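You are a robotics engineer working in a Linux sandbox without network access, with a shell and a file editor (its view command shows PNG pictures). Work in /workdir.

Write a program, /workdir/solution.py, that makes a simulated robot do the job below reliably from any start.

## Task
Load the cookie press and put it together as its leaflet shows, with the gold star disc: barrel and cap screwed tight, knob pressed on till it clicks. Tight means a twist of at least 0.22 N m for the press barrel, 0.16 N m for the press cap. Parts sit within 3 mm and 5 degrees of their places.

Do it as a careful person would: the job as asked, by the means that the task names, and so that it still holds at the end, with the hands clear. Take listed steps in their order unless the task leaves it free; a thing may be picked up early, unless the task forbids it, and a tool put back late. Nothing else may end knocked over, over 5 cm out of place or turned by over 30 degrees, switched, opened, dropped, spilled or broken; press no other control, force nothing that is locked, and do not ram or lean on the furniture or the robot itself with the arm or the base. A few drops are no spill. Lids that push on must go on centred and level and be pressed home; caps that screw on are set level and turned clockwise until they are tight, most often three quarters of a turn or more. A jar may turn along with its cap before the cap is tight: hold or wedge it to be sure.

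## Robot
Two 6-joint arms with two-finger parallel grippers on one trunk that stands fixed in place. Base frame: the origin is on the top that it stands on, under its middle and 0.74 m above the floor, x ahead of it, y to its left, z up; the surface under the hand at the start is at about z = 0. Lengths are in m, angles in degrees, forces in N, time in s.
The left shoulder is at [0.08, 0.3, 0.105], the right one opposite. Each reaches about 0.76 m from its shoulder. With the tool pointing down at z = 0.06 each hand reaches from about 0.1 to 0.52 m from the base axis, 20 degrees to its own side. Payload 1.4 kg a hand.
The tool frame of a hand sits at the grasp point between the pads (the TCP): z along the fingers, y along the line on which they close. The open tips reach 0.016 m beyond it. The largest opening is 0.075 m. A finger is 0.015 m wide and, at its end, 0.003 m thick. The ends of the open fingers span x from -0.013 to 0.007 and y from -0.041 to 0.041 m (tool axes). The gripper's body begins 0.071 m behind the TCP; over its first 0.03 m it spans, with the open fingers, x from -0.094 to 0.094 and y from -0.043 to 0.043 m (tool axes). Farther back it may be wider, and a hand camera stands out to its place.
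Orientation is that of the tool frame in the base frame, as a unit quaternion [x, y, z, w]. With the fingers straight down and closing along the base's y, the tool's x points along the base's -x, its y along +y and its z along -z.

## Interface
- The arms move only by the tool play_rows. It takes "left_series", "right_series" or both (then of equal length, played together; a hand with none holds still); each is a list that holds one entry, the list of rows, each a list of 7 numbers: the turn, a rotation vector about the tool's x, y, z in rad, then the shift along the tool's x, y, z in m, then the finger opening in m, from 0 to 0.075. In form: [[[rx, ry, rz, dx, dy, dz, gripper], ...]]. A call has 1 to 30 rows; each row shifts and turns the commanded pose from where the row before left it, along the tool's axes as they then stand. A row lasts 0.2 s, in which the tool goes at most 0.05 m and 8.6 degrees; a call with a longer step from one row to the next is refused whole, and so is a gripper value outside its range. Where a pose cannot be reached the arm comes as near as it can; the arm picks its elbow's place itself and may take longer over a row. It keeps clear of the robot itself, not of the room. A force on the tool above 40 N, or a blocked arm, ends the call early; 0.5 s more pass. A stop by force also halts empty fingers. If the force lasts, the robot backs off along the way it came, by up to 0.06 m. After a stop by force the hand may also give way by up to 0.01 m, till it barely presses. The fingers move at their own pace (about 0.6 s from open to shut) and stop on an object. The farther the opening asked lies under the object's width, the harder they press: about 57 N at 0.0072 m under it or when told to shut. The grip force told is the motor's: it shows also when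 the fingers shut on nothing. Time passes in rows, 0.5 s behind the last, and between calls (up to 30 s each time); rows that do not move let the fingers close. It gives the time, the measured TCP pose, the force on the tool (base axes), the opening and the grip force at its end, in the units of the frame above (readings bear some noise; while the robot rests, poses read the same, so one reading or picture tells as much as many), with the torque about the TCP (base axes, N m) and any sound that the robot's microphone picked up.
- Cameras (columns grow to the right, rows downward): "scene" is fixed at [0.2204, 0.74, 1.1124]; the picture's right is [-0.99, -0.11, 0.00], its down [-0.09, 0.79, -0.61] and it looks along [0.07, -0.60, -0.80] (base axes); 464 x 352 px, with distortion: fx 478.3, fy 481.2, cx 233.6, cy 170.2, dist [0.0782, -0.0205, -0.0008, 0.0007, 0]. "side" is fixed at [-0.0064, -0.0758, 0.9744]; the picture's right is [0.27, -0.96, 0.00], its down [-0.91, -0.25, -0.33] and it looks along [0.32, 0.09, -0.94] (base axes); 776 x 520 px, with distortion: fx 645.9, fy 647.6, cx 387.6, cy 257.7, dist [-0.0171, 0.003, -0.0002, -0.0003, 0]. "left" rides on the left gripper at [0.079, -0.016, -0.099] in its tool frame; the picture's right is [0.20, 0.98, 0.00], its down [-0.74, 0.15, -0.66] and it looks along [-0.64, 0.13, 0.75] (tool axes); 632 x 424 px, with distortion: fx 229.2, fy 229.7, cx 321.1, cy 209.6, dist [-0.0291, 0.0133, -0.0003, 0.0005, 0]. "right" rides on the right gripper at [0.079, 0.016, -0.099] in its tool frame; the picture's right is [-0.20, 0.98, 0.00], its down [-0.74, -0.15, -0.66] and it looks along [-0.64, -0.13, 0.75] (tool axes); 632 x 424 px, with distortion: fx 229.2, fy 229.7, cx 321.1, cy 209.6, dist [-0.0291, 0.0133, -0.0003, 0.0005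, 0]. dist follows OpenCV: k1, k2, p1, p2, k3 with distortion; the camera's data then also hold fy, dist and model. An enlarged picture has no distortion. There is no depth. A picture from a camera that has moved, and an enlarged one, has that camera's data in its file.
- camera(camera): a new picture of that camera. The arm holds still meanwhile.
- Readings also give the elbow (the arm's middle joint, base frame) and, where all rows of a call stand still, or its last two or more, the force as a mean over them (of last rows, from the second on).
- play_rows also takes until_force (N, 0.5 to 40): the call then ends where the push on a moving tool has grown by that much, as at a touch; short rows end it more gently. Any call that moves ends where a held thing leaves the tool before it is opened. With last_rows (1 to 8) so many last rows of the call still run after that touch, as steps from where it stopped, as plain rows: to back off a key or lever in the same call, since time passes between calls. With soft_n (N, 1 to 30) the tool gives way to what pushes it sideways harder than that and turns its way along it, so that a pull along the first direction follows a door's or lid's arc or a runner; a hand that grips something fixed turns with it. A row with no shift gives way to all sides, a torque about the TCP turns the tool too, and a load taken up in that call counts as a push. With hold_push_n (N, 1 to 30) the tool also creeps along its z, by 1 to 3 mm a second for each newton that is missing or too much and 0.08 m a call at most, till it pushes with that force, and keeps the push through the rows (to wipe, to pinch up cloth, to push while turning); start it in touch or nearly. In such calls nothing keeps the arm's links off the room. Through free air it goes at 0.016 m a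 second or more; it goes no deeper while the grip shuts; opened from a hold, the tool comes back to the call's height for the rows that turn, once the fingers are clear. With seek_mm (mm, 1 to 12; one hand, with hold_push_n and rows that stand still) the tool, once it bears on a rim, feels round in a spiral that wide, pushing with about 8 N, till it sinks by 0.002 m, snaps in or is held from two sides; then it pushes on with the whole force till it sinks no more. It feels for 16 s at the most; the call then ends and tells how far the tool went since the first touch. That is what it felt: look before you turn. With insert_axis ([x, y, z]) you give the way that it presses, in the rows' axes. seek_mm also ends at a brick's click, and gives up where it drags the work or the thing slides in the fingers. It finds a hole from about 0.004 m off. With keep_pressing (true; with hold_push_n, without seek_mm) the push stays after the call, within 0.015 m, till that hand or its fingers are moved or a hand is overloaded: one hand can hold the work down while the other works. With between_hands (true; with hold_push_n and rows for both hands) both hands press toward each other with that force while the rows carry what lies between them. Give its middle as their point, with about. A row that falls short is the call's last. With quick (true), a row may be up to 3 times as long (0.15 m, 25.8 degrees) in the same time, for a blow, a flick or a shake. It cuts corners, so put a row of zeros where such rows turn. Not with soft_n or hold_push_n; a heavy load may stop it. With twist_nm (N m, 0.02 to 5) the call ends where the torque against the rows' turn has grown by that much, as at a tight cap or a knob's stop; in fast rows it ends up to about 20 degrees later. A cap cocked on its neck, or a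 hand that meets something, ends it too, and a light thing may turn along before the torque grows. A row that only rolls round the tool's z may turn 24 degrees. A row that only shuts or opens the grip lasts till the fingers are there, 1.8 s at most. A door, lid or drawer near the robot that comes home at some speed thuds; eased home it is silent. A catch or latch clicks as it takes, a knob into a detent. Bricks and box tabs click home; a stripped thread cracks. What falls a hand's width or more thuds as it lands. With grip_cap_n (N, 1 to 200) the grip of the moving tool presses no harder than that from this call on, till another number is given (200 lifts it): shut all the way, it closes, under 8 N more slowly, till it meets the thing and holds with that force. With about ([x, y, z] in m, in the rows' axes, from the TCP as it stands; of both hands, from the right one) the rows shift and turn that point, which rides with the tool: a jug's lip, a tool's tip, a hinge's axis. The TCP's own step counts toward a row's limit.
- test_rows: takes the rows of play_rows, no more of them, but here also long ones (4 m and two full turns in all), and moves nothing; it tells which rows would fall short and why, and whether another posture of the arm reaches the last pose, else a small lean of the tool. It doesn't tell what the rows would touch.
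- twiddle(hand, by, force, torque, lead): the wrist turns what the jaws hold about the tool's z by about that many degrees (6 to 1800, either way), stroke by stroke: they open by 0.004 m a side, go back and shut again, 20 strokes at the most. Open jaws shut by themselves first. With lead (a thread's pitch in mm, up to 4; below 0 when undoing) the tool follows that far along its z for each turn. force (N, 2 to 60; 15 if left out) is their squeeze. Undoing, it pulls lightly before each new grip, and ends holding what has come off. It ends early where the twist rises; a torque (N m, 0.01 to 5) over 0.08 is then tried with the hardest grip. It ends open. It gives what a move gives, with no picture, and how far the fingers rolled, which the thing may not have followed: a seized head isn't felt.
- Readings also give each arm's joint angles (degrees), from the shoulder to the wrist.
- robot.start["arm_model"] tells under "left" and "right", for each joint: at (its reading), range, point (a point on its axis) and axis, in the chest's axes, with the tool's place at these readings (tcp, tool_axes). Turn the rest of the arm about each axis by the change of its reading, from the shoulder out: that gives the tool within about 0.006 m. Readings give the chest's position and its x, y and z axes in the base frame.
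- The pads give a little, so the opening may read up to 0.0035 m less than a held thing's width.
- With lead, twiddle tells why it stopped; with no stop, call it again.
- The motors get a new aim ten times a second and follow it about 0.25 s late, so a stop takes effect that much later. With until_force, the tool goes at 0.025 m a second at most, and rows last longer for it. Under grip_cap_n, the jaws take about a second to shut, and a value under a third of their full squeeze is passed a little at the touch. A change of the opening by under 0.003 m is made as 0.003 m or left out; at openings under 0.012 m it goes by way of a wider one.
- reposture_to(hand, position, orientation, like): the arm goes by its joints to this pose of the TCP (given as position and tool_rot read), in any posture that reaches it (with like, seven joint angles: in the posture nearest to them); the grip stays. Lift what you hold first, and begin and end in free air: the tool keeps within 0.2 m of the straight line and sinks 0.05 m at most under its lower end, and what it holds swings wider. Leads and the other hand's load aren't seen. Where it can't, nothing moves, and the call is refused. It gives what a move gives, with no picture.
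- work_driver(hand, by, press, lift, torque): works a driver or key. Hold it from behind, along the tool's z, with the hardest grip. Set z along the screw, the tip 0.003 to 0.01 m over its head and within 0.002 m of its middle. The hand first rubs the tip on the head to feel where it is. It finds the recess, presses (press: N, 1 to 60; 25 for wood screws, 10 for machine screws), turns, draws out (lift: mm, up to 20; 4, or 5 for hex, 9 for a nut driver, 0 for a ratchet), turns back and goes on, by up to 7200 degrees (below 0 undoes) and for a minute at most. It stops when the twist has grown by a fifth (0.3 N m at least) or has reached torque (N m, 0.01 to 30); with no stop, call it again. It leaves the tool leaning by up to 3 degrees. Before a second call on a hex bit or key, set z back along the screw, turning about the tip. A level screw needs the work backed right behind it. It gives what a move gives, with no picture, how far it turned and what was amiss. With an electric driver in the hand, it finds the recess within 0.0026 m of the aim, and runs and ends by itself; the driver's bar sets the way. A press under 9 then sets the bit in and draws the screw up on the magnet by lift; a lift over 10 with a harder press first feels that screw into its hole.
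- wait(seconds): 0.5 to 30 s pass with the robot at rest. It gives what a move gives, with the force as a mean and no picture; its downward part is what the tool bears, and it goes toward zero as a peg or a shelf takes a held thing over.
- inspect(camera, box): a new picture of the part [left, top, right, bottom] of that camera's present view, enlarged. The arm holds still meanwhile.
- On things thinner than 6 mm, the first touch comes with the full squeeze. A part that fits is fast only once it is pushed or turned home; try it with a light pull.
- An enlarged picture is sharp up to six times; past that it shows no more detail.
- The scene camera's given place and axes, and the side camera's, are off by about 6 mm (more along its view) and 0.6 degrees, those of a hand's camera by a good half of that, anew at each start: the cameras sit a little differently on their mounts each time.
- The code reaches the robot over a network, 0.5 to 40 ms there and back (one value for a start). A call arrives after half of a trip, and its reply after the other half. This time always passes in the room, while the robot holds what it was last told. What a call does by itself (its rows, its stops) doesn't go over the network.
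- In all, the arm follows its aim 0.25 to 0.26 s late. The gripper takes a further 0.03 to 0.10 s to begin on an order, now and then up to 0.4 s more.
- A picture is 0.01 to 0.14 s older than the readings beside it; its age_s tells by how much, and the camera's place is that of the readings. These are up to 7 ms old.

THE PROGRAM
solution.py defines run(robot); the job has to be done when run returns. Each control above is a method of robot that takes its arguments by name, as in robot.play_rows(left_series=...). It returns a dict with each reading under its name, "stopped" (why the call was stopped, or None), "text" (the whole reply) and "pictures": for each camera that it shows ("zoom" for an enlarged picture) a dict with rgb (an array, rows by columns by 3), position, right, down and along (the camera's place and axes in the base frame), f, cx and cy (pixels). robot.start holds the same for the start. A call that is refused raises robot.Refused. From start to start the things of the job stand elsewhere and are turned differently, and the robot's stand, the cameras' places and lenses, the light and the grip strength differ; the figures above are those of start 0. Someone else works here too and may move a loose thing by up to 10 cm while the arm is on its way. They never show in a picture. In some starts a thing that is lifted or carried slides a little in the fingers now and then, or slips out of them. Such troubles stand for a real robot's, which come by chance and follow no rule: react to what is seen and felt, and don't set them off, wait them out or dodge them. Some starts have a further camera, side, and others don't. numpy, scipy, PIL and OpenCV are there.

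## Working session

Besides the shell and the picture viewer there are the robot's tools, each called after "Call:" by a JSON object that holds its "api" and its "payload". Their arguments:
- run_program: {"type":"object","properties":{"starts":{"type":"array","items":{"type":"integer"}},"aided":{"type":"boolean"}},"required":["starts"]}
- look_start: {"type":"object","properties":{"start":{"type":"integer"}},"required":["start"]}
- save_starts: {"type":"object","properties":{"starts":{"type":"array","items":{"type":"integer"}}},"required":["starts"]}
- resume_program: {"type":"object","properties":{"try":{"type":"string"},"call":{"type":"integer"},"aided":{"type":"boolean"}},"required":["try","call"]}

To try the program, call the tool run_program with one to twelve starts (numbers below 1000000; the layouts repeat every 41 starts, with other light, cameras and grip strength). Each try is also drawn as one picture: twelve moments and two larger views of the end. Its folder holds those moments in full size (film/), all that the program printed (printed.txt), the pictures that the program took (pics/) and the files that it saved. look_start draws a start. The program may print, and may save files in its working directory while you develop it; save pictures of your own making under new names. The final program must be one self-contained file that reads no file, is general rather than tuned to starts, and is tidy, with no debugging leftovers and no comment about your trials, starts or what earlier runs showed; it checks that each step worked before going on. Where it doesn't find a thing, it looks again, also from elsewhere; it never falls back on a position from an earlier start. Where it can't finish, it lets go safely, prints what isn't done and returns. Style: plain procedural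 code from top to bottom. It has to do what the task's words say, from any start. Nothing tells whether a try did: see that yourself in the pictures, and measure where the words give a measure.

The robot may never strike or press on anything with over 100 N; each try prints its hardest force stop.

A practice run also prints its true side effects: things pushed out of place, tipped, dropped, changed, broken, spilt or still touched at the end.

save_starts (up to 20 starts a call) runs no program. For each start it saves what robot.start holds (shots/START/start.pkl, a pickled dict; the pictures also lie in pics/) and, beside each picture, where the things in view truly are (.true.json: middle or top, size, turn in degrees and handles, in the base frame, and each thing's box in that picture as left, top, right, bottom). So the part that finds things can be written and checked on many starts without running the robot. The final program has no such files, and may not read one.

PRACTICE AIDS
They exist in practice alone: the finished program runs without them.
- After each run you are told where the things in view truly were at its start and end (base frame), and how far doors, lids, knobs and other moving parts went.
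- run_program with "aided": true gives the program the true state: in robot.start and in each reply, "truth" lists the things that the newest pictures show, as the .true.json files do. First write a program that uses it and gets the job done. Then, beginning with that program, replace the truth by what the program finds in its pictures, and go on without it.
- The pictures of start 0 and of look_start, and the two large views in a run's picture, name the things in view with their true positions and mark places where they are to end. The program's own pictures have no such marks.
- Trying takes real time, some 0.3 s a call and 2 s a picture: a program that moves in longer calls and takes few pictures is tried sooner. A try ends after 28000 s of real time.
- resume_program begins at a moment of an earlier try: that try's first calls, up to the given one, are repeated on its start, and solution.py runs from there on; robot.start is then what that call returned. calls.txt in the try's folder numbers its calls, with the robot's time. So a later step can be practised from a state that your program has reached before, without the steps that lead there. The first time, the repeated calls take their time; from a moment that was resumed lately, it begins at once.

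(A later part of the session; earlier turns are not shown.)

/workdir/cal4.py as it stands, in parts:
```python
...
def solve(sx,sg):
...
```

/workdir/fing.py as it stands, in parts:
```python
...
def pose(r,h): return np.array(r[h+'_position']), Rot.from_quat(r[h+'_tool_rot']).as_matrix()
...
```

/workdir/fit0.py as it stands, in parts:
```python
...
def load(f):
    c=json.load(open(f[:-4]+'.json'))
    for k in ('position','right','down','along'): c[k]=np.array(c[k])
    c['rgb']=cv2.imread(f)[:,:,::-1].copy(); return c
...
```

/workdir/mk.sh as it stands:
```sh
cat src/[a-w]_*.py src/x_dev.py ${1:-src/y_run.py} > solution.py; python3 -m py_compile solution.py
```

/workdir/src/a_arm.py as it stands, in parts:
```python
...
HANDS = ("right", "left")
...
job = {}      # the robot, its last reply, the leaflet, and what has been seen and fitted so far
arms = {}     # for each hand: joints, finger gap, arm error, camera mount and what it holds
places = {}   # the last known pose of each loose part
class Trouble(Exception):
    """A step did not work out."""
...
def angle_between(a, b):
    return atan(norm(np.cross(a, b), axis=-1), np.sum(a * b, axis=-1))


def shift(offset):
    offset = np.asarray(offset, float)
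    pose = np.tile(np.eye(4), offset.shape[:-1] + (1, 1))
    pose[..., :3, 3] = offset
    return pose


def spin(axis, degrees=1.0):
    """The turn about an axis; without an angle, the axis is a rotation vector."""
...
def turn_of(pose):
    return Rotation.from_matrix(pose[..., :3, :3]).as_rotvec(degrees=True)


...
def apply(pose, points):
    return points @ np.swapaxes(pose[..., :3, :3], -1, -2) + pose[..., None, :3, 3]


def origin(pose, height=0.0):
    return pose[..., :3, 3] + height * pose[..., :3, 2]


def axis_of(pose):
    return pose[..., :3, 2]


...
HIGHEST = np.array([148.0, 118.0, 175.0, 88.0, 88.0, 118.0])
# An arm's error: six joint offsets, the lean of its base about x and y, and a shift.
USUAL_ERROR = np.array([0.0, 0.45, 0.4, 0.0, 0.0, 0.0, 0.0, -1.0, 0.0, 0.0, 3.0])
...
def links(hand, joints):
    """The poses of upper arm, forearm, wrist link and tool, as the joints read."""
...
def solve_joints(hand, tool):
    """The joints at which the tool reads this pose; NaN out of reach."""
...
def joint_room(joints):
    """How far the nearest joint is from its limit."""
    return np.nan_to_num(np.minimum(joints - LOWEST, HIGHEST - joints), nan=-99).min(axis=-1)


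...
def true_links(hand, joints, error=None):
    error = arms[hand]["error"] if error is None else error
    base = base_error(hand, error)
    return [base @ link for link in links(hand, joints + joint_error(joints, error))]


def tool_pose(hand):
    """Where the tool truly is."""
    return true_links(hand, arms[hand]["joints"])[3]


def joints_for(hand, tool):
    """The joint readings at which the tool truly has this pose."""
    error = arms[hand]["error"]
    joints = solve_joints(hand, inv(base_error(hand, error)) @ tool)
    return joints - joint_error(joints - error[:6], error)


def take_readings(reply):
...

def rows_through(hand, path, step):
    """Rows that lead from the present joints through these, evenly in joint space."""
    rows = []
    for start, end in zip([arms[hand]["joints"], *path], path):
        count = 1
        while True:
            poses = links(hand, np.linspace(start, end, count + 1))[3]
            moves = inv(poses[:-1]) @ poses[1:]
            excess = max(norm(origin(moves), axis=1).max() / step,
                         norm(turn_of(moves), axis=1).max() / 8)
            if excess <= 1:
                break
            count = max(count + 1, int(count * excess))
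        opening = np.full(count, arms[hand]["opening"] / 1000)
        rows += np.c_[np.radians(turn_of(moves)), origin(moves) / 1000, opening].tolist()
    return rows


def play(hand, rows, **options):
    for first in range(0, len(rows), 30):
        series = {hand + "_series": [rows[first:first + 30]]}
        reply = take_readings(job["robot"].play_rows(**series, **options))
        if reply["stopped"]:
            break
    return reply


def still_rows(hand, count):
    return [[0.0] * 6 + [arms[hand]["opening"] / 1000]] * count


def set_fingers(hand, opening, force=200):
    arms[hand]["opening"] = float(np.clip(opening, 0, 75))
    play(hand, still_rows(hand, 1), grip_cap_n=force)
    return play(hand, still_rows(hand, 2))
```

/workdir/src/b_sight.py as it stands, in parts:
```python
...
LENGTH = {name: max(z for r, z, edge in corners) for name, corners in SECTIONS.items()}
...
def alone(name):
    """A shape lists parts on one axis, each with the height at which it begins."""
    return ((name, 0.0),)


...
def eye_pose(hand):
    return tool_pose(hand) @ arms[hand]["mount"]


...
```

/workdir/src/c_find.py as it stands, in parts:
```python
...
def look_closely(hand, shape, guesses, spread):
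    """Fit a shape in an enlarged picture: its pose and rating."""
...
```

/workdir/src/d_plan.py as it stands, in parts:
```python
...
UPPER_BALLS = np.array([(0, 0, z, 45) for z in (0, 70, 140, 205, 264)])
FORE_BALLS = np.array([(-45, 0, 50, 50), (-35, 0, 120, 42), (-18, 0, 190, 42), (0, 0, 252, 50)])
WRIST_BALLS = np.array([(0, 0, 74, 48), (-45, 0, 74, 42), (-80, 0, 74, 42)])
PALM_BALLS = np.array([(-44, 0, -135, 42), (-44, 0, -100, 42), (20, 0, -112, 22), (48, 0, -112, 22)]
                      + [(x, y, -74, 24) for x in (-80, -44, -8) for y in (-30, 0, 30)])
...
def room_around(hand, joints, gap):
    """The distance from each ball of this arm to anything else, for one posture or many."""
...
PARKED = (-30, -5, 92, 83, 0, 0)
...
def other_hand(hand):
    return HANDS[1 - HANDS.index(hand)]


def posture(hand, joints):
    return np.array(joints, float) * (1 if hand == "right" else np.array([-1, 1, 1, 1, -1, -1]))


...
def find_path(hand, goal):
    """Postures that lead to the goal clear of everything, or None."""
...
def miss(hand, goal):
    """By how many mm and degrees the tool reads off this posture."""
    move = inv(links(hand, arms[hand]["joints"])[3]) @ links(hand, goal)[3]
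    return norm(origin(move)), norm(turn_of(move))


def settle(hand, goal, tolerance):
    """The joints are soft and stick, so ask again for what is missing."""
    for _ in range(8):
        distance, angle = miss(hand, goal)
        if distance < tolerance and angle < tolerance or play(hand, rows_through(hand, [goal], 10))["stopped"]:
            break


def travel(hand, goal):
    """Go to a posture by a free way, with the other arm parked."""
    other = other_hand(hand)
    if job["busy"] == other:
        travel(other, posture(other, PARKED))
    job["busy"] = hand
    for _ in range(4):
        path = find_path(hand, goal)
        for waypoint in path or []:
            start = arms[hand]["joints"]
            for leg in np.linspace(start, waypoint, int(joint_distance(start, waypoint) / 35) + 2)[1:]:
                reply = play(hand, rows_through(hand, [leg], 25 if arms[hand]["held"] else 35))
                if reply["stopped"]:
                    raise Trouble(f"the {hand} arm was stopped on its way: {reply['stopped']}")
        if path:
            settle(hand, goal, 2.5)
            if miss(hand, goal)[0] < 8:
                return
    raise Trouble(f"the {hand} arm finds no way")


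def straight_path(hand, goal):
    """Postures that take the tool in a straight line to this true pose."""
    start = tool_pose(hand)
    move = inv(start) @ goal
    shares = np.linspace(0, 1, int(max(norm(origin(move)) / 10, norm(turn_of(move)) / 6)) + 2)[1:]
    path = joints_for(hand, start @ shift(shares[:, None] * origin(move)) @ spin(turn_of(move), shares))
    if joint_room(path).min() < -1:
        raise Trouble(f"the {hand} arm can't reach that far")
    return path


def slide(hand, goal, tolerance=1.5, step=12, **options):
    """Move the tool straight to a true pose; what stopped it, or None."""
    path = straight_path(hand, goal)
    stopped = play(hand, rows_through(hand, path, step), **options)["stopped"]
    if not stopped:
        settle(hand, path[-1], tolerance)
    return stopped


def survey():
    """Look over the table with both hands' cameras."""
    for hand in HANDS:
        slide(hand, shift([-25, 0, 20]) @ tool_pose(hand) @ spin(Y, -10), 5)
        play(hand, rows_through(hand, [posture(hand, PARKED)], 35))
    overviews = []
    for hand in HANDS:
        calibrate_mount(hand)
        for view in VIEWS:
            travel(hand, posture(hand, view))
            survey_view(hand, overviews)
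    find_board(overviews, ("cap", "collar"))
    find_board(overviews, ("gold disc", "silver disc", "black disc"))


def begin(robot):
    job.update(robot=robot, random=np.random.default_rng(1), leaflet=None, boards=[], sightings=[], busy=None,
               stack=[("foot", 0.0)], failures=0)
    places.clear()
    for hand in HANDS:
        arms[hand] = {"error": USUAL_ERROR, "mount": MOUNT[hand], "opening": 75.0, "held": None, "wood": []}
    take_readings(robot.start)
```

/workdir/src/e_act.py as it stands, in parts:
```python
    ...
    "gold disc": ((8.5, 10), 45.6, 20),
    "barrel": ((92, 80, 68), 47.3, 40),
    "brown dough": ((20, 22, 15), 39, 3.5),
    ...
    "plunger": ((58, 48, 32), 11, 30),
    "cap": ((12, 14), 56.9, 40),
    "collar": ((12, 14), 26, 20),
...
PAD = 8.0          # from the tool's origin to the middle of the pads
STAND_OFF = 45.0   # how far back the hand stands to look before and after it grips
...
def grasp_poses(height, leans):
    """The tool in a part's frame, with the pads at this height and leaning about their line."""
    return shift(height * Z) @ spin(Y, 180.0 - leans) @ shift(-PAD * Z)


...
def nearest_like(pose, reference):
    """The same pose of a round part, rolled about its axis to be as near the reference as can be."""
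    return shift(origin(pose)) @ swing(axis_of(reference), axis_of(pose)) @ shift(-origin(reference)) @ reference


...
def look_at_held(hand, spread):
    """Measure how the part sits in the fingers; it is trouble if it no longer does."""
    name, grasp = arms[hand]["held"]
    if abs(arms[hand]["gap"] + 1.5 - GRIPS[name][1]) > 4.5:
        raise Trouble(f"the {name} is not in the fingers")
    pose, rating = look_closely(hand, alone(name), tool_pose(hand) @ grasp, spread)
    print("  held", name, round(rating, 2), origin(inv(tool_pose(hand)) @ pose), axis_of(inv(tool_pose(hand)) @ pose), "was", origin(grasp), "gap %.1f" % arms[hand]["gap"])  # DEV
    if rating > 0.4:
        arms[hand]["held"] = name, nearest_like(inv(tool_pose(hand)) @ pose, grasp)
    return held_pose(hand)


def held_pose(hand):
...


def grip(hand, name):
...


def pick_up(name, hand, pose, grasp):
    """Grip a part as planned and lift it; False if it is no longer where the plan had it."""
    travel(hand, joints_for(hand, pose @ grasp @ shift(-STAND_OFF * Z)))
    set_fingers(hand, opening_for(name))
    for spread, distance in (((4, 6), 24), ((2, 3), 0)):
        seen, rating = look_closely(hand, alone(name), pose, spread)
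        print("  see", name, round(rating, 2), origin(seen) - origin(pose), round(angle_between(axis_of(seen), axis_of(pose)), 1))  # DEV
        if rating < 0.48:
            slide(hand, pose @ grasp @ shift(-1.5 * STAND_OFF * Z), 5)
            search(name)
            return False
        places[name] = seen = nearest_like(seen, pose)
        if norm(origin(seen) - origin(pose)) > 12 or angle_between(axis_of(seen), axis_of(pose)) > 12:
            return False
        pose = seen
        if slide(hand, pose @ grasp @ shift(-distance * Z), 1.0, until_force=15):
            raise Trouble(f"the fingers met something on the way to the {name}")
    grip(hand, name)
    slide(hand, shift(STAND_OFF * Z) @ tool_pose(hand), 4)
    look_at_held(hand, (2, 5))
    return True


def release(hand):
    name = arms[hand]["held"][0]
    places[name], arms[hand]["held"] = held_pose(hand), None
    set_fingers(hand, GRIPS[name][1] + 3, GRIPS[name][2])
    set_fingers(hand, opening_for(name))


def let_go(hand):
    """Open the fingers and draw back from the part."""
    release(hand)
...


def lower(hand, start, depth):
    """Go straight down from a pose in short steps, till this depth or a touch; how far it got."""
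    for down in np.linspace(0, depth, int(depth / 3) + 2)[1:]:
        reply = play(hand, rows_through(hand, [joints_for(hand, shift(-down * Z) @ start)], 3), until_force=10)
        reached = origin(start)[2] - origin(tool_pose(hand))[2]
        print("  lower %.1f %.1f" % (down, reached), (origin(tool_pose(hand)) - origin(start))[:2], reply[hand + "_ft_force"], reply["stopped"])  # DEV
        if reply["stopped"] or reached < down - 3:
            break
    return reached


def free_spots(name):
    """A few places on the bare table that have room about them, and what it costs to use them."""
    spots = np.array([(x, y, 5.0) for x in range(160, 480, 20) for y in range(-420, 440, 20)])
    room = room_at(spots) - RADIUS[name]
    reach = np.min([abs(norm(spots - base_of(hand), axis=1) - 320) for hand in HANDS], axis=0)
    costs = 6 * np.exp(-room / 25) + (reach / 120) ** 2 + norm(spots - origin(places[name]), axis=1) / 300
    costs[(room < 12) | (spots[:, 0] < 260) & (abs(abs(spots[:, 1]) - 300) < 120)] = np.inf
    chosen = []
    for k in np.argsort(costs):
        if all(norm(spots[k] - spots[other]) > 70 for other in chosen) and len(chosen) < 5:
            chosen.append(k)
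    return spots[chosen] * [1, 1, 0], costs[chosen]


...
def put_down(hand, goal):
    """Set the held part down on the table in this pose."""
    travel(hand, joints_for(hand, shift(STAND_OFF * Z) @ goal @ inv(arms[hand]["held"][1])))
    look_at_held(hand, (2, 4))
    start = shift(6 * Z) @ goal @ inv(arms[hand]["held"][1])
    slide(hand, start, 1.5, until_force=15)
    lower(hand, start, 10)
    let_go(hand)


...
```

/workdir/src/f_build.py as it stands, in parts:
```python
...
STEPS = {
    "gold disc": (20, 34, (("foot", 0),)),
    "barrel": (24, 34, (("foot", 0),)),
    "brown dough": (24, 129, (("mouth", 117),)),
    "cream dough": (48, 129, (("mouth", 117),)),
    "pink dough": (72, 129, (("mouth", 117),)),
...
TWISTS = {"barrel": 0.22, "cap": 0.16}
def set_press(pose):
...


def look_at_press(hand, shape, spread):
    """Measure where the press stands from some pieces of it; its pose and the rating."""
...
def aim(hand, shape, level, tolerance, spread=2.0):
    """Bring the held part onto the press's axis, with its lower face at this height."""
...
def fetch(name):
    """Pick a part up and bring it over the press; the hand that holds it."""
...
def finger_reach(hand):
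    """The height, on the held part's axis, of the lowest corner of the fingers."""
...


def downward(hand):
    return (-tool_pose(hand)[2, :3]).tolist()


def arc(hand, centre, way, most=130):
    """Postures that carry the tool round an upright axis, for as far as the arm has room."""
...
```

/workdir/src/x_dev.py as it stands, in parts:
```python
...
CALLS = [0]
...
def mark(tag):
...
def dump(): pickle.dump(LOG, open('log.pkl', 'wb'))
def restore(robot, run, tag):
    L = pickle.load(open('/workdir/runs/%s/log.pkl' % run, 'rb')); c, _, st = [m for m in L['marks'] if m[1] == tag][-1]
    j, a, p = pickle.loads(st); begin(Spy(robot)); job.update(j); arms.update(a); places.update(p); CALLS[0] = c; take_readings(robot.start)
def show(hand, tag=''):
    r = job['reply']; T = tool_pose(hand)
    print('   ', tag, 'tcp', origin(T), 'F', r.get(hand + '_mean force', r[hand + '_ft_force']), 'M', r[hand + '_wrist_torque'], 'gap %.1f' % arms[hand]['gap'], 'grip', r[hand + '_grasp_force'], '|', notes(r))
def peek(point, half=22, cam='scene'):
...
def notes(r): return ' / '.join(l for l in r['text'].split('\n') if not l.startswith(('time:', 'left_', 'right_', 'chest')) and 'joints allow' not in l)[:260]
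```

View /workdir/my/m.png

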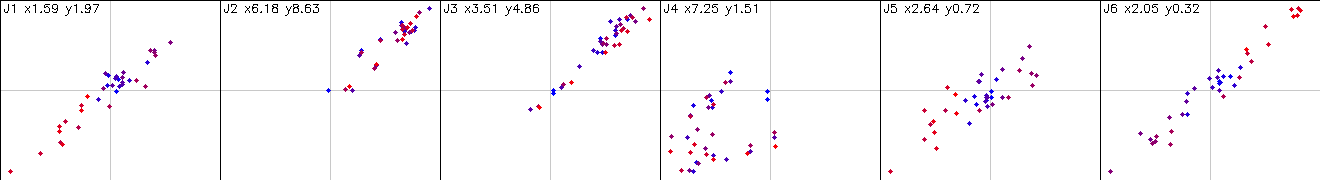

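```bash
cd /workdir
python3 - <<'E'
s=open('src/a_arm.py').read()
i=s.index('def rows_through')
s=s[:i]+'''def play(hand, rows, **options):
    """Play rows; after a stop, or short of a row, the robot goes on from where it is."""
    for first in range(0, len(rows), 30):
        series = [[row + [arms[hand]["opening"] / 1000] for row in rows[first:first + 30]]]
        reply = take_readings(job["robot"].play_rows(**{hand + "_series": series}, **options))
        if reply["stopped"] or "out of reach" in reply["text"]:
            arms[hand]["command"] = arms[hand]["joints"]
            return reply["stopped"] or "out of reach"
    return None


def drive(hand, path, step, **options):
    """Lead the command through these postures, evenly in joint space; what stopped it, or None."""
    rows = []
    for start, end in zip([arms[hand]["command"], *path], path):
        count = 1
        while True:
            poses = links(hand, np.linspace(start, end, count + 1))[3]
            moves = inv(poses[:-1]) @ poses[1:]
            excess = max(norm(origin(moves), axis=1).max() / step, norm(turn_of(moves), axis=1).max() / 8)
            if excess <= 1:
                break
            count = max(count + 1, int(count * excess))
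        rows += np.c_[np.radians(turn_of(moves)), origin(moves) / 1000].tolist()
    arms[hand]["command"] = path[-1]
    return play(hand, rows, **options)


def set_fingers(hand, opening, force=200):
    arms[hand]["opening"] = float(np.clip(opening, 0, 75))
    play(hand, [[0.0] * 6], grip_cap_n=force)
    play(hand, [[0.0] * 6] * 2)


def levers(hand, joints, point):
    """Each joint's torque for a unit force (N) and a unit torque (N m) at a point of the tool."""
    tool = true_links(hand, joints)[3]
    nudges = true_links(hand, joints + 0.01 * np.eye(6))[3] @ inv(tool)
    return np.c_[(apply(nudges, point[None])[:, 0] - point) / 1000, np.radians(turn_of(nudges))] / np.radians(0.01)


def pushing(hand, joints, point, force):
    """The command that makes the soft joints push with this force while they stand at these angles."""
    return joints + levers(hand, joints, point)[:, :3] @ force / STIFFNESS


def load_at(hand, point):
    """The force and torque that the tool exerts, from how far the joints trail their command."""
    joints = arms[hand]["joints"]
    return np.linalg.solve(levers(hand, joints, point), STIFFNESS * (arms[hand]["command"] - joints))


def relax(hand):
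    """Take any push off the joints, so that the hand doesn't spring on when it lets go."""
    for _ in range(4):
        if abs(arms[hand]["command"] - arms[hand]["joints"]).max() < 0.6:
            break
        drive(hand, [arms[hand]["joints"]], 8)
'''
s=s.replace('''# An arm's error:''','''STIFFNESS = np.radians([80.0, 80.0, 80.0, 10.0, 10.0, 10.0])  # N m for each degree
# An arm's error:''')
open('src/a_arm.py','w').write(s)
s=open('src/d_plan.py').read()
i=s.index('def settle'); j=s.index('def straight_path')
s=s[:i]+'''def settle(hand, goal, tolerance):
    """The joints stick short of their command, so lead it a little beyond what is missing."""
    for _ in range(6):
        distance, angle = miss(hand, goal)
        if distance < tolerance and angle < tolerance:
            break
        lead = np.clip(arms[hand]["command"] - arms[hand]["joints"], -1.2, 1.2)
        drive(hand, [goal + lead], 10)


def travel(hand, goal):
    """Go to a posture by a free way, with the other arm parked."""
    other = other_hand(hand)
    if job["busy"] == other:
        travel(other, posture(other, PARKED))
    job["busy"] = hand
    for _ in range(4):
        path = find_path(hand, goal)
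        if path:
            stopped = drive(hand, path, 20 if arms[hand]["held"] else 30)
            if stopped and stopped != "out of reach":
                raise Trouble(f"the {hand} arm was stopped on its way: {stopped}")
            settle(hand, goal, 3)
            if miss(hand, goal)[0] < 8:
                return
            relax(hand)
    raise Trouble(f"the {hand} arm finds no way")


'''+s[j:]
i=s.index('def slide'); j=s.index('def survey')
s=s[:i]+'''def slide(hand, goal, tolerance=1.5, step=12):
    """Move the tool straight to a true pose."""
    path = straight_path(hand, goal)
    stopped = drive(hand, path, step)
    if not stopped and miss(hand, path[-1])[0] < 8:
        settle(hand, path[-1], tolerance)
    if stopped or miss(hand, path[-1])[0] > tolerance + 3:
        relax(hand)
        raise Trouble(f"the {hand} hand did not get there: {stopped or 'it met something'}")


'''+s[j:]
s=s.replace("play(hand, rows_through(hand, [posture(hand, PARKED)], 35))","drive(hand, [posture(hand, PARKED)], 30)")
s=s.replace('''    take_readings(robot.start)
''','''    take_readings(robot.start)
    for hand in HANDS:
        arms[hand]["command"] = arms[hand]["joints"]
''')
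open('src/d_plan.py','w').write(s)
s=open('src/e_act.py').read()
s=s.replace('''        if slide(hand, pose @ grasp @ shift(-distance * Z), 1.0, until_force=15):
            raise Trouble(f"the fingers met something on the way to the {name}")
''','''        slide(hand, pose @ grasp @ shift(-distance * Z), 1.0, 6)
''')
s=s.replace('''    name = arms[hand]["held"][0]
    places[name], arms''','''    name = arms[hand]["held"][0]
    relax(hand)
    places[name], arms''')
i=s.index('def lower'); j=s.index('def free_spots')
s=s[:i]+'''def lower(hand, start, depth):
    """Go gently straight down from a pose, by this much or till it bears; how far it got."""
    drive(hand, joints_for(hand, shift(-np.linspace(0, depth, int(depth / 2) + 2)[1:, None] * Z) @ start), 3)
    print("  lower %.1f" % depth, origin(tool_pose(hand)) - origin(start), load_at(hand, origin(start)))  # DEV
    return origin(start)[2] - origin(tool_pose(hand))[2]


'''+s[j:]
s=s.replace("slide(hand, start, 1.5, until_force=15)\n    lower(hand, start, 10)","slide(hand, start, 1.5, 8)\n    lower(hand, start, 12)")
s=s.replace('47.3, 40)','47.3, 60)').replace('56.9, 40)','56.9, 60)')
open('src/e_act.py','w').write(s)
s=open('src/f_build.py').read()
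i=s.index('def downward')
s=s[:i]+'''def arc(hand, tool, centre, way, push):
    """Commands that carry the tool round an upright axis, pushing down, as far as there is room."""
    turns = spin(Z, way * np.arange(0.0, 131, 5))
    path = joints_for(hand, shift(centre) @ turns @ shift(-centre) @ tool)
    path = path[np.cumprod(joint_room(path) > 3) > 0]
    body = len(UPPER_BALLS) + len(FORE_BALLS) + len(WRIST_BALLS) + len(PALM_BALLS) + 1
    room = room_around(hand, path, 75)[:, :body].min(axis=1)
    commands = np.array([pushing(hand, joints, centre, -push * Z) for joints in path])
    return commands[np.cumprod((joint_room(commands) > 1) & (room > 0)) > 0]
'''
open('src/f_build.py','w').write(s)
s=open('src/x_dev.py').read()
s=s.replace("arms.update(a); places.update(p); CALLS[0] = c; take_readings(robot.start)","[arms[h].update(a[h]) for h in HANDS]; places.update(p); CALLS[0] = c; take_readings(robot.start)")
s=s.replace("'M', r[hand + '_wrist_torque'],","'Mz', r[hand + '_wrist_torque'][2], 'load', load_at(hand, origin(T, PAD)),")
open('src/x_dev.py','w').write(s)
E
cat > e6.py <<'E'
def run(robot):
    restore(robot,'017_start0','barrel over'); hand='right'; name='barrel'
    L=pickle.load(open('/workdir/runs/013_start0/log.pkl','rb'))['plays']; P=[p for p in L if p[0]<=213]+[p for p in pickle.load(open('/workdir/runs/017_start0/log.pkl','rb'))['plays'] if p[0]<=304]
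    S=pickle.load(open('/workdir/shots/0/start.pkl','rb'))
    for h in HANDS:
        C=shift(1000*np.array(S[h+'_position'])); C[:3,:3]=Rotation.from_quat(S[h+'_tool_rot']).as_matrix()
        for c,k,kw,r in P:
            for row in kw.get(h+'_series',[[]])[0]: C=C@shift(1000*np.array(row[3:6]))@spin(np.degrees(row[:3]))
        arms[h]['command']=solve_joints(h,C)
    try:
        set_fingers(hand,0,60)
        lower(hand,tool_pose(hand),12); relax(hand); mark('down')
        grasp=grasp_poses(92,np.array(24))
        for stroke in range(6):
            held=held_pose(hand); centre=origin(tool_pose(hand),PAD)
            path=arc(hand,tool_pose(hand),centre,-1,12); print('stroke',stroke,len(path))
            drive(hand,path[:1],6); show(hand,'push')
            for k in range(1,len(path),6):
                drive(hand,path[k:k+6],10); show(hand)
                if load_at(hand,origin(tool_pose(hand),PAD))[5]<-0.5: break
            release(hand); set_fingers(hand,75); mark('stroke%d'%stroke)
            b,rb=look_closely(hand,alone('barrel'),places['barrel'],(2,2)); f,rf=look_closely(hand,alone('foot'),places['foot'],(3,1)); print('   barrel',origin(inv(f)@b),np.degrees(axis_of(b)[:2]),round(rb,2),round(rf,2),origin(f))
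            if rb<0.5 or k+6<len(path): break
            set_press(f); places['barrel']=nearest_like(shift(origin(b,100)-100*Z),tool_pose(hand)@inv(grasp))
            path=arc(hand,places['barrel']@grasp,origin(places['barrel'],92),1,0); drive(hand,path[:-2],12)
            b,rb=look_closely(hand,alone('barrel'),places['barrel'],(2,2)); places['barrel']=nearest_like(shift(origin(b,100)-100*Z),tool_pose(hand)@inv(grasp))
            slide(hand,places['barrel']@grasp,1); grip(hand,name); relax(hand)
    except Exception: print(traceback.format_exc())
    dump()
E
sed -i "s/print('   ', tag, 'tcp', origin(T), 'F'.*/print('   ', tag, 'tcp', origin(T).round(1), 'Fz', r[hand + '_ft_force'][2], 'Mz', r[hand + '_wrist_torque'][2], 'load', load_at(hand, origin(T, PAD)), notes(r))/" src/x_dev.py; sh mk.sh e6.py
```

```text
(no output)
```

Call:
{"api": "resume_program", "payload": {"try": "017_start0", "call": 304}}

```text
start 0: the program ran to its end; ended at 280 s after 39 calls; force stops 0; side effects: none; picture: runs/020_start0/film.png
truly, at the start (base frame, m): cookie press foot middle [0.348, -0.004, 0.017], turned -41.0 degrees; gold star disc middle [0.355, 0.18, 0.02], turned -90.0 degrees; brown dough round middle [0.489, 0.265, 0.019], turned -69.0 degrees; cream dough round middle [0.387, 0.241, 0.022], turned -175.0 degrees; pink dough round middle [0.454, -0.054, 0.012], turned -29.0 degrees; press plunger middle [0.492, -0.292, 0.042], turned 124.0 degrees; orange stop collar middle [0.313, -0.225, 0.017], turned -96.0 degrees; press barrel middle [0.426, -0.222, 0.036], turned 176.0 degrees; press cap middle [0.341, -0.157, 0.018], turned 19.0 degrees; plunger knob middle [0.241, -0.082, 0.015], turned 135.0 degrees; dough board middle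 [0.355, 0.22, 0.009], turned -90.0 degrees; black cross disc middle [0.437, 0.18, 0.02], turned -90.0 degrees; press parts board middle [0.349, -0.182, 0.005], turned -90.0 degrees; silver sun disc middle [0.273, 0.18, 0.02], turned -90.0 degrees; cookie press leaflet middle [0.608, -0.014, 0.133], turned -92.0 degrees
truly, at the end (base frame, m): cookie press foot middle [0.348, -0.004, 0.017], turned -42.0 degrees; gold star disc middle [0.347, -0.005, 0.022], turned -86.0 degrees; brown dough round middle [0.489, 0.265, 0.019], turned -69.0 degrees; cream dough round middle [0.387, 0.241, 0.022], turned -175.0 degrees; pink dough round middle [0.454, -0.054, 0.012], turned -29.0 degrees; press plunger middle [0.492, -0.292, 0.042], turned 124.0 degrees; orange stop collar middle [0.313, -0.225, 0.017], turned -96.0 degrees; press barrel middle [0.348, -0.004, 0.08], turned -30.0 degrees; press cap middle [0.341, -0.157, 0.018], turned 19.0 degrees; plunger knob middle [0.241, -0.082, 0.015], turned 135.0 degrees; press parts board middle [0.349, -0.182, 0.005], turned -90.0 degrees; silver sun disc middle [0.273, 0.18, 0.02], turned -90.0 degrees; black cross disc middle [0.437, 0.18, 0.02], turned -90.0 degrees; dough board middle [0.355, 0.22, 0.009], turned -90.0 degrees; cookie press leaflet middle [0.608, -0.014, 0.133], turned -92.0 degrees
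  lower 12.0 [-1.33 -1.66 -6.22] [-1.25 -0.81 -3.93  0.53 -0.51 -0.09]
== call 308 down cpu 1
stroke 0 21
    push tcp [344.3  -7.9 128.9] Fz 8.5 Mz -0.06 load [ 3.15  1.3  -9.18 -0.58  0.85  0.18] 
     tcp [345.   -6.3 128.3] Fz 11.9 Mz 0.05 load [ -1.24   0.98 -10.37  -0.38  -0.16  -0.21] 
     tcp [344.4  -5.3 127.9] Fz 8.0 Mz 0.09 load [ 2.59  5.5  -6.98 -1.54  1.05 -0.4 ] 
     tcp [345.4  -3.2 128.4] Fz 10.3 Mz 0.02 load [ 2.3   5.29 -7.45 -1.38  0.89 -0.42] 
     tcp [344.8  -3.  128.3] Fz 7.5 Mz 0.0 load [ 5.31  8.75 -5.02 -2.18  1.7  -0.69] 
== call 320 stroke0 cpu 1
   barrel [ 0.69 -0.01 28.91] [ 0.07 -0.66] 0.66 0.56 [348.6   -4.45   2.32]
stroke 1 26
    push tcp [348.2  -8.4 128.1] Fz 12.3 Mz -0.04 load [ 4.34  2.52 -8.71 -0.83  1.13  0.25] 
     tcp [346.4  -7.9 127.1] Fz 8.5 Mz 0.11 load [ 2.28  2.13 -9.29 -0.65  0.7  -0.11] 
     tcp [345.1  -6.2 126.9] Fz 12.2 Mz 0.13 load [ 2.59  2.45 -8.79 -0.74  0.85 -0.17] 
     tcp [344.3  -4.3 126.9] Fz 13.1 Mz 0.07 load [ 2.66  4.17 -8.13 -1.12  0.91 -0.43] 
     tcp [345.4  -2.6 127.1] Fz 12.1 Mz 0.12 load [ 4.66  7.22 -6.23 -1.79  1.42 -0.6 ] 
== call 341 stroke1 cpu 2
   barrel [ 0.71 -0.1  27.67] [ 0.14 -0.68] 0.65 0.57 [348.96  -4.85   2.35]
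```

```bash
cd /workdir && head -32 $(ls -d runs/* | tail -1)/printed.txt | cut -c1-170
```

```text
  lower 12.0 [-1.33 -1.66 -6.22] [-1.25 -0.81 -3.93  0.53 -0.51 -0.09]
== call 308 down cpu 1
stroke 0 21
    push tcp [344.3  -7.9 128.9] Fz 8.5 Mz -0.06 load [ 3.15  1.3  -9.18 -0.58  0.85  0.18] 
     tcp [345.   -6.3 128.3] Fz 11.9 Mz 0.05 load [ -1.24   0.98 -10.37  -0.38  -0.16  -0.21] 
     tcp [344.4  -5.3 127.9] Fz 8.0 Mz 0.09 load [ 2.59  5.5  -6.98 -1.54  1.05 -0.4 ] 
     tcp [345.4  -3.2 128.4] Fz 10.3 Mz 0.02 load [ 2.3   5.29 -7.45 -1.38  0.89 -0.42] 
     tcp [344.8  -3.  128.3] Fz 7.5 Mz 0.0 load [ 5.31  8.75 -5.02 -2.18  1.7  -0.69] 
== call 320 stroke0 cpu 1
   barrel [ 0.69 -0.01 28.91] [ 0.07 -0.66] 0.66 0.56 [348.6   -4.45   2.32]
stroke 1 26
    push tcp [348.2  -8.4 128.1] Fz 12.3 Mz -0.04 load [ 4.34  2.52 -8.71 -0.83  1.13  0.25] 
     tcp [346.4  -7.9 127.1] Fz 8.5 Mz 0.11 load [ 2.28  2.13 -9.29 -0.65  0.7  -0.11] 
     tcp [345.1  -6.2 126.9] Fz 12.2 Mz 0.13 load [ 2.59  2.45 -8.79 -0.74  0.85 -0.17] 
     tcp [344.3  -4.3 126.9] Fz 13.1 Mz 0.07 load [ 2.66  4.17 -8.13 -1.12  0.91 -0.43] 
     tcp [345.4  -2.6 127.1] Fz 12.1 Mz 0.12 load [ 4.66  7.22 -6.23 -1.79  1.42 -0.6 ] 
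== call 341 stroke1 cpu 2
   barrel [ 0.71 -0.1  27.67] [ 0.14 -0.68] 0.65 0.57 [348.96  -4.85   2.35]
```

```bash
cd /workdir && python3 - <<'E'
s=open('src/a_arm.py').read()
s=s.replace('''    return np.linalg.solve(levers(hand, joints, point), STIFFNESS * (arms[hand]["command"] - joints))
''','''    likely = np.array([4.0, 4.0, 20.0, 0.15, 0.15, 1.0])
    slopes = levers(hand, joints, point) * likely / STIFFNESS[:, None]
    trail = arms[hand]["command"] - joints
    return likely * np.linalg.solve(slopes.T @ slopes + 0.1 * np.eye(6), slopes.T @ trail)
''')
open('src/a_arm.py','w').write(s)
E
cat > e6.py <<'E'
def run(robot):
    restore(robot,'020_start0','stroke1'); hand='right'; name='barrel'
    try:
        grasp=grasp_poses(92,np.array(24)); slip=0
        for stroke in range(2,8):
            b,rb=look_closely(hand,alone('barrel'),places['barrel'],(2,2)); f,rf=look_closely(hand,alone('foot'),places['foot'],(3,1)); print('   barrel',origin(inv(f)@b),round(rb,2),round(rf,2),origin(f))
            if rb<0.5 or slip>2: break
            set_press(f); places['barrel']=nearest_like(shift(origin(b,100)-100*Z),tool_pose(hand)@inv(grasp))
            path=arc(hand,places['barrel']@grasp,origin(places['barrel'],92),1,0); drive(hand,path[:-2],12)
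            b,rb=look_closely(hand,alone('barrel'),places['barrel'],(2,2)); places['barrel']=nearest_like(shift(origin(b,100)-100*Z),tool_pose(hand)@inv(grasp))
            slide(hand,places['barrel']@grasp,1); grip(hand,name); relax(hand); mark('gripped%d'%stroke)
            centre=origin(tool_pose(hand),PAD)
            path=arc(hand,tool_pose(hand),centre,-1,14); 
            drive(hand,path[:1],6); out=[]
            for k in range(1,len(path),3):
                drive(hand,path[k:k+3],10); m=-load_at(hand,origin(tool_pose(hand),PAD))[5]; out.append('%.2f/%.2f'%(m,job['reply']['right_wrist_torque'][2])+notes(job['reply']))
                slip+=m>0.35
                if m>0.6 or slip>2: slip=3; break
            print('   ',*out); show(hand)
            release(hand); set_fingers(hand,75); mark('stroke%d'%stroke)
    except Exception: print(traceback.format_exc())
    dump()
E
sh mk.sh e6.py
```

```text
(no output)
```

Call:
{"api": "resume_program", "payload": {"try": "020_start0", "call": 341}}

```text
start 0: the program ran to its end; ended at 398 s after 98 calls; force stops 0; side effects: none; picture: runs/021_start0/film.png
truly, at the start (base frame, m): cookie press foot middle [0.348, -0.004, 0.017], turned -41.0 degrees; gold star disc middle [0.355, 0.18, 0.02], turned -90.0 degrees; brown dough round middle [0.489, 0.265, 0.019], turned -69.0 degrees; cream dough round middle [0.387, 0.241, 0.022], turned -175.0 degrees; pink dough round middle [0.454, -0.054, 0.012], turned -29.0 degrees; press plunger middle [0.492, -0.292, 0.042], turned 124.0 degrees; orange stop collar middle [0.313, -0.225, 0.017], turned -96.0 degrees; press barrel middle [0.426, -0.222, 0.036], turned 176.0 degrees; press cap middle [0.341, -0.157, 0.018], turned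 19.0 degrees; plunger knob middle [0.241, -0.082, 0.015], turned 135.0 degrees; dough board middle [0.355, 0.22, 0.009], turned -90.0 degrees; black cross disc middle [0.437, 0.18, 0.02], turned -90.0 degrees; press parts board middle [0.349, -0.182, 0.005], turned -90.0 degrees; silver sun disc middle [0.273, 0.18, 0.02], turned -90.0 degrees; cookie press leaflet middle [0.608, -0.014, 0.133], turned -92.0 degrees
truly, at the end (base frame, m): cookie press foot middle [0.351, 0.009, 0.017], turned -106.0 degrees; gold star disc middle [0.349, 0.009, 0.022], turned -150.0 degrees; brown dough round middle [0.489, 0.265, 0.019], turned -69.0 degrees; cream dough round middle [0.387, 0.241, 0.022], turned -175.0 degrees; pink dough round middle [0.454, -0.054, 0.012], turned -29.0 degrees; press plunger middle [0.492, -0.292, 0.042], turned 124.0 degrees; orange stop collar middle [0.313, -0.225, 0.017], turned -96.0 degrees; press barrel middle [0.351, 0.009, 0.076], turned -59.0 degrees; press cap middle [0.341, -0.157, 0.018], turned 19.0 degrees; plunger knob middle [0.241, -0.082, 0.015], turned 135.0 degrees; silver sun disc middle [0.273, 0.18, 0.02], turned -90.0 degrees; black cross disc middle [0.437, 0.18, 0.02], turned -90.0 degrees; press parts board middle [0.349, -0.182, 0.005], turned -90.0 degrees; dough board middle [0.355, 0.22, 0.009], turned -90.0 degrees; cookie press leaflet middle [0.608, -0.014, 0.133], turned -92.0 degrees
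   barrel [ 0.79 -0.   27.58] 0.66 0.57 [349.02  -4.83   2.67]
== call 349 gripped2 cpu 2
    0.16/0.07 0.15/0.07 0.16/0.14 0.17/0.09 0.11/0.04 0.19/0.06 0.14/0.10 0.10/0.06 0.17/0.07
     tcp [344.5  -1.6 125. ] Fz 10.4 Mz 0.07 load [ -0.09  -0.23 -12.77  -0.01   0.04  -0.17] 
== call 366 stroke2 cpu 2
   barrel [ 0.83  0.07 26.03] 0.64 0.57 [349.34  -4.31   2.7 ]
== call 374 gripped3 cpu 4
    0.12/0.06 0.11/0.11 0.18/0.06 0.16/0.03 0.15/0.08 0.05/0.01 -0.03/0.03 0.00/0.05
     tcp [345.1  -1.2 125.1] Fz 10.6 Mz 0.05 load [ -0.15   0.02 -12.88  -0.02  -0.03  -0.  ] 
== call 390 stroke3 cpu 4
   barrel [ 0.89  0.06 24.98] 0.66 0.55 [350.07  -4.03   2.52]
== call 401 gripped4 cpu 5
    0.18/0.00 0.20/0.05 0.14/0.07 0.19/0.07 0.05/-0.01 0.34/0.44 0.25/0.22 0.42/0.36
     tcp [343.7   3.7 122.9] Fz 13.2 Mz 0.36 load [ -0.25  -0.68 -12.56  -0.1   -0.04  -0.42] 
== call 418 stroke4 cpu 6
   barrel [ 0.83  0.06 24.57] 0.66 0.5 [347.75   2.44   2.12]
== call 427 gripped5 cpu 7
    0.38/0.25 0.37/0.39
     tcp [347.8   4.6 122.9] Fz 14.6 Mz 0.39 load [ -1.23  -0.3  -12.4   -0.05  -0.06  -0.37] 
== call 437 stroke5 cpu 7
   barrel [ 0.83  0.02 24.38] 0.64 0.54 [351.5    8.36   1.7 ]
```

```bash
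cd /workdir
cat >> src/f_build.py <<'E'


def turn_stroke(hand, push, enough):
    """Turn the held part clockwise as far as the arm goes, or till it resists; the twist reached."""
    centre = origin(tool_pose(hand), PAD)
    path = arc(hand, tool_pose(hand), centre, -1, push)
    twists = [0.0]
    for first in range(0, len(path), 4):
        if drive(hand, path[first:first + 4], 6):
            raise Trouble("the turn was stopped")
        felt = -load_at(hand, origin(tool_pose(hand), PAD))[5] - 0.05
        twists.append((felt + job["reply"][hand + "_wrist_torque"][2]) / 2)
        if twists[-1] > 1.3 * enough or min(twists[-2:]) > enough:
            break
    print("  stroke", len(path), np.array(twists[1:]), origin(tool_pose(hand)))  # DEV
    return max(twists[-1] / 1.3, min(twists[-2:]))


def height_on_press(hand, name, shape, expected):
    """How far a part is above the height expected, and how far off the axis; None if it isn't seen."""
    press, press_rating = look_at_press(hand, shape, 2)
    pose, rating = look_closely(hand, alone(name), press @ shift(expected * Z), (2.5, 3))
    eye, middle = apply(inv(press), np.array([origin(eye_pose(hand)), origin(pose, LENGTH[name] / 2)]))
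    ray = middle - eye
    nearest = eye - ray * (eye[:2] @ ray[:2]) / (ray[:2] @ ray[:2])
    print("  height", name, round(press_rating, 2), round(rating, 2), nearest - LENGTH[name] / 2 * Z, middle - LENGTH[name] / 2 * Z, round(angle_between(axis_of(pose), axis_of(press)), 1))  # DEV
    return nearest[2] - LENGTH[name] / 2 - expected


def screw(hand, name, push=16, enough=None):
    """Turn the held part, stroke by stroke, till it is tight."""
    enough = enough or TWISTS[name] + 0.12
    grasp = inv(arms[hand]["held"][1])
    for _ in range(10):
        twist = turn_stroke(hand, push, enough)
        release(hand)
        set_fingers(hand, 75)
        if twist >= enough:
            break
        top = origin(places[name], LENGTH[name])
        places[name] = nearest_like(shift(top - LENGTH[name] * Z), tool_pose(hand) @ inv(grasp))
        drive(hand, arc(hand, places[name] @ grasp, top, 1, 0)[:-1], 10)
        pose, rating = look_closely(hand, alone(name), places[name], (2, 2))
        print("  regrip", round(rating, 2), origin(pose))  # DEV
        if rating < 0.45:
            raise Trouble(f"the {name} is not where it was let go")
        places[name] = nearest_like(shift(origin(pose, LENGTH[name]) - LENGTH[name] * Z), tool_pose(hand) @ inv(grasp))
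        slide(hand, places[name] @ grasp, 1)
        grip(hand, name)
        relax(hand)
E
cat > e6.py <<'E'
def run(robot):
    restore(robot,'021_start0','stroke5'); hand='right'
    try:
        slide(hand,tool_pose(hand)@shift(-STAND_OFF*Z),4)
        job['stack'].append(('barrel',24)); set_press(look_at_press(hand,(('foot',0),('barrel',24)),6)[0]); mark('barrel')
        for name in ('brown dough','cream dough','pink dough','plunger'):
            seat,mouth,shape=STEPS[name]
            hand=fetch(name); aim(hand,shape,mouth+12,1.5,4); g=aim(hand,shape,mouth+3,0.6); mark(name+' over')
            lower(hand,g,3+finger_reach(hand)-2 if 'dough' in name else mouth+3-seat+4); let_go(hand)
            job['stack'].append((name,seat)); set_press(places['foot']); height_on_press(hand,name,shape,seat); mark(name)
    except Exception: print(traceback.format_exc())
    dump()
E
sed -i 's/^    print("  held"/    if rating < 0.55 or norm(origin(inv(tool_pose(hand)) @ pose) - origin(grasp)) > 1: print("  held"/' src/e_act.py; sh mk.sh e6.py
```

```text
(no output)
```

Call:
{"api": "resume_program", "payload": {"try": "021_start0", "call": 437}}

```text
start 0: the program ran to its end; ended at 428 s after 28 calls; force stops 0; side effects: press cocoa is still touched; picture: runs/022_start0/film.png
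truly, at the start (base frame, m): cookie press foot middle [0.348, -0.004, 0.017], turned -41.0 degrees; gold star disc middle [0.355, 0.18, 0.02], turned -90.0 degrees; brown dough round middle [0.489, 0.265, 0.019], turned -69.0 degrees; cream dough round middle [0.387, 0.241, 0.022], turned -175.0 degrees; pink dough round middle [0.454, -0.054, 0.012], turned -29.0 degrees; press plunger middle [0.492, -0.292, 0.042], turned 124.0 degrees; orange stop collar middle [0.313, -0.225, 0.017], turned -96.0 degrees; press barrel middle [0.426, -0.222, 0.036], turned 176.0 degrees; press cap middle [0.341, -0.157, 0.018], turned 19.0 degrees; plunger knob middle [0.241, -0.082, 0.015], turned 135.0 degrees; dough board middle [0.355, 0.22, 0.009], turned -90.0 degrees; black cross disc middle [0.437, 0.18, 0.02], turned -90.0 degrees; press parts board middle [0.349, -0.182, 0.005], turned -90.0 degrees; silver sun disc middle [0.273, 0.18, 0.02], turned -90.0 degrees; cookie press leaflet middle [0.608, -0.014, 0.133], turned -92.0 degrees
truly, at the end (base frame, m): cookie press foot middle [0.351, 0.009, 0.017], turned -106.0 degrees; gold star disc middle [0.349, 0.009, 0.022], turned -150.0 degrees; brown dough round middle [0.489, 0.264, 0.064], turned -69.0 degrees; cream dough round middle [0.387, 0.241, 0.022], turned -175.0 degrees; pink dough round middle [0.454, -0.054, 0.012], turned -29.0 degrees; press plunger middle [0.492, -0.292, 0.042], turned 124.0 degrees; orange stop collar middle [0.313, -0.225, 0.017], turned -96.0 degrees; press barrel middle [0.351, 0.009, 0.076], turned -59.0 degrees; press cap middle [0.341, -0.157, 0.018], turned 19.0 degrees; plunger knob middle [0.241, -0.082, 0.015], turned 135.0 degrees; black cross disc middle [0.437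, 0.18, 0.02], turned -90.0 degrees; dough board middle [0.355, 0.22, 0.009], turned -90.0 degrees; silver sun disc middle [0.273, 0.18, 0.02], turned -90.0 degrees; cookie press leaflet middle [0.608, -0.014, 0.133], turned -92.0 degrees; press parts board middle [0.349, -0.182, 0.005], turned -90.0 degrees; yellow t-shirt middle [0.147, -0.794, 0.026], its own corners (two of the hem, then the upper outer ends) [[0.033, -0.815, 0.002], [0.114, -0.815, 0.001], [0.165, -0.737, 0.004], [0.151, -0.799, 0.027]], the middle of its top edge [0.058, -0.759, 0.004], 23% lying open
== call 440 barrel cpu 1
  plan brown dough ('left', array([-2., 30., 87., 44.,  5., -3.]), array([-42.,  -3., 110.,  26.,   9.,   2.]), -45, 20, array([351.,   8., 127.])) 2.8
  see brown dough 0.73 [ 0.03 -0.63  1.78] 0.1
  see brown dough 0.73 [ 0.03 -0.4   0.64] 0.1
Traceback (most recent call last):
  File "solution.py", line 1443, in run
    hand=fetch(name); aim(hand,shape,mouth+12,1.5,4); g=aim(hand,shape,mouth+3,0.6); mark(name+' over')
  File "solution.py", line 1325, in fetch
    elif pick_up(name, *plan[:3]):
         ~~~~~~~^^^^^^^^^^^^^^^^^
  File "solution.py", line 1176, in pick_up
    look_at_held(hand, (2, 5))
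    ~~~~~~~~~~~~^^^^^^^^^^^^^^
  File "solution.py", line 1141, in look_at_held
    raise Trouble(f"the {name} is not in the fingers")
<run_path>.Trouble: the brown dough is not in the fingers
```

```bash
cd /workdir && head -n -18 $(ls -d runs/* | tail -1)/printed.txt | cut -c1-170
```

```text
(no output)
```

```bash
cd /workdir && python3 - <<'E'
import pickle,numpy as np
L=pickle.load(open('/workdir/runs/022_start0/log.pkl','rb'))
for c,k,kw,r in L['plays'][-7:]:
    rows=np.array(kw['left_series'][0]); print(c,r['time'],len(rows),rows[-1,6],kw.get('grip_cap_n',''),r['left_position'],r['left_finger_gap'],r['left_grasp_force'],r['text'].split('elbow')[-1][24:120].replace('\n',' '))
E
grep -n "def set_fingers" -A5 src/a_arm.py; ls runs/022_start0/pics | tail -4
```

```text
459 421.2 1 0.057  [0.4911, 0.2646, 0.0332] 0.057 0.0 ] left joints allow a turn about the tool's z of: [120.0, -120.0] chest position: [-0.0001, -0.0
460 421.9 1 0.057  [0.4922, 0.2639, 0.0362] 0.057 0.1 ] left joints allow a turn about the tool's z of: [120.0, -120.0] chest position: [-0.0001, -0.0
461 422.6 1 0.057  [0.493, 0.265, 0.0363] 0.057 0.0 ] left joints allow a turn about the tool's z of: [120.0, -120.0] chest position: [-0.0001, -0.0
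462 424.8 1 0.0 3.5 [0.4935, 0.264, 0.0359] 0.0335 10.5 ] left joints allow a turn about the tool's z of: [120.0, -120.0] chest position: [-0.0001, -0.0
463 425.7 2 0.0  [0.4935, 0.2643, 0.0361] 0.0327 5.5 ] left joints allow a turn about the tool's z of: [120.0, -120.0] chest position: [-0.0001, -0.0
464 427.2 5 0.0  [0.491, 0.2637, 0.0751] 0.0327 5.5 ] left joints allow a turn about the tool's z of: [120.0, -120.0] chest position: [-0.0001, -0.0
465 427.9 1 0.0  [0.4937, 0.2648, 0.0822] 0.0327 5.6 ] left joints allow a turn about the tool's z of: [120.0, -120.0] chest position: [-0.0001, -0.0
211:def set_fingers(hand, opening, force=200):
212-    arms[hand]["opening"] = float(np.clip(opening, 0, 75))
213-    play(hand, [[0.0] * 6], grip_cap_n=force)
214-    play(hand, [[0.0] * 6] * 2)
215-
216-
495_zoom.json
495_zoom.png
503_zoom.json
503_zoom.png
```

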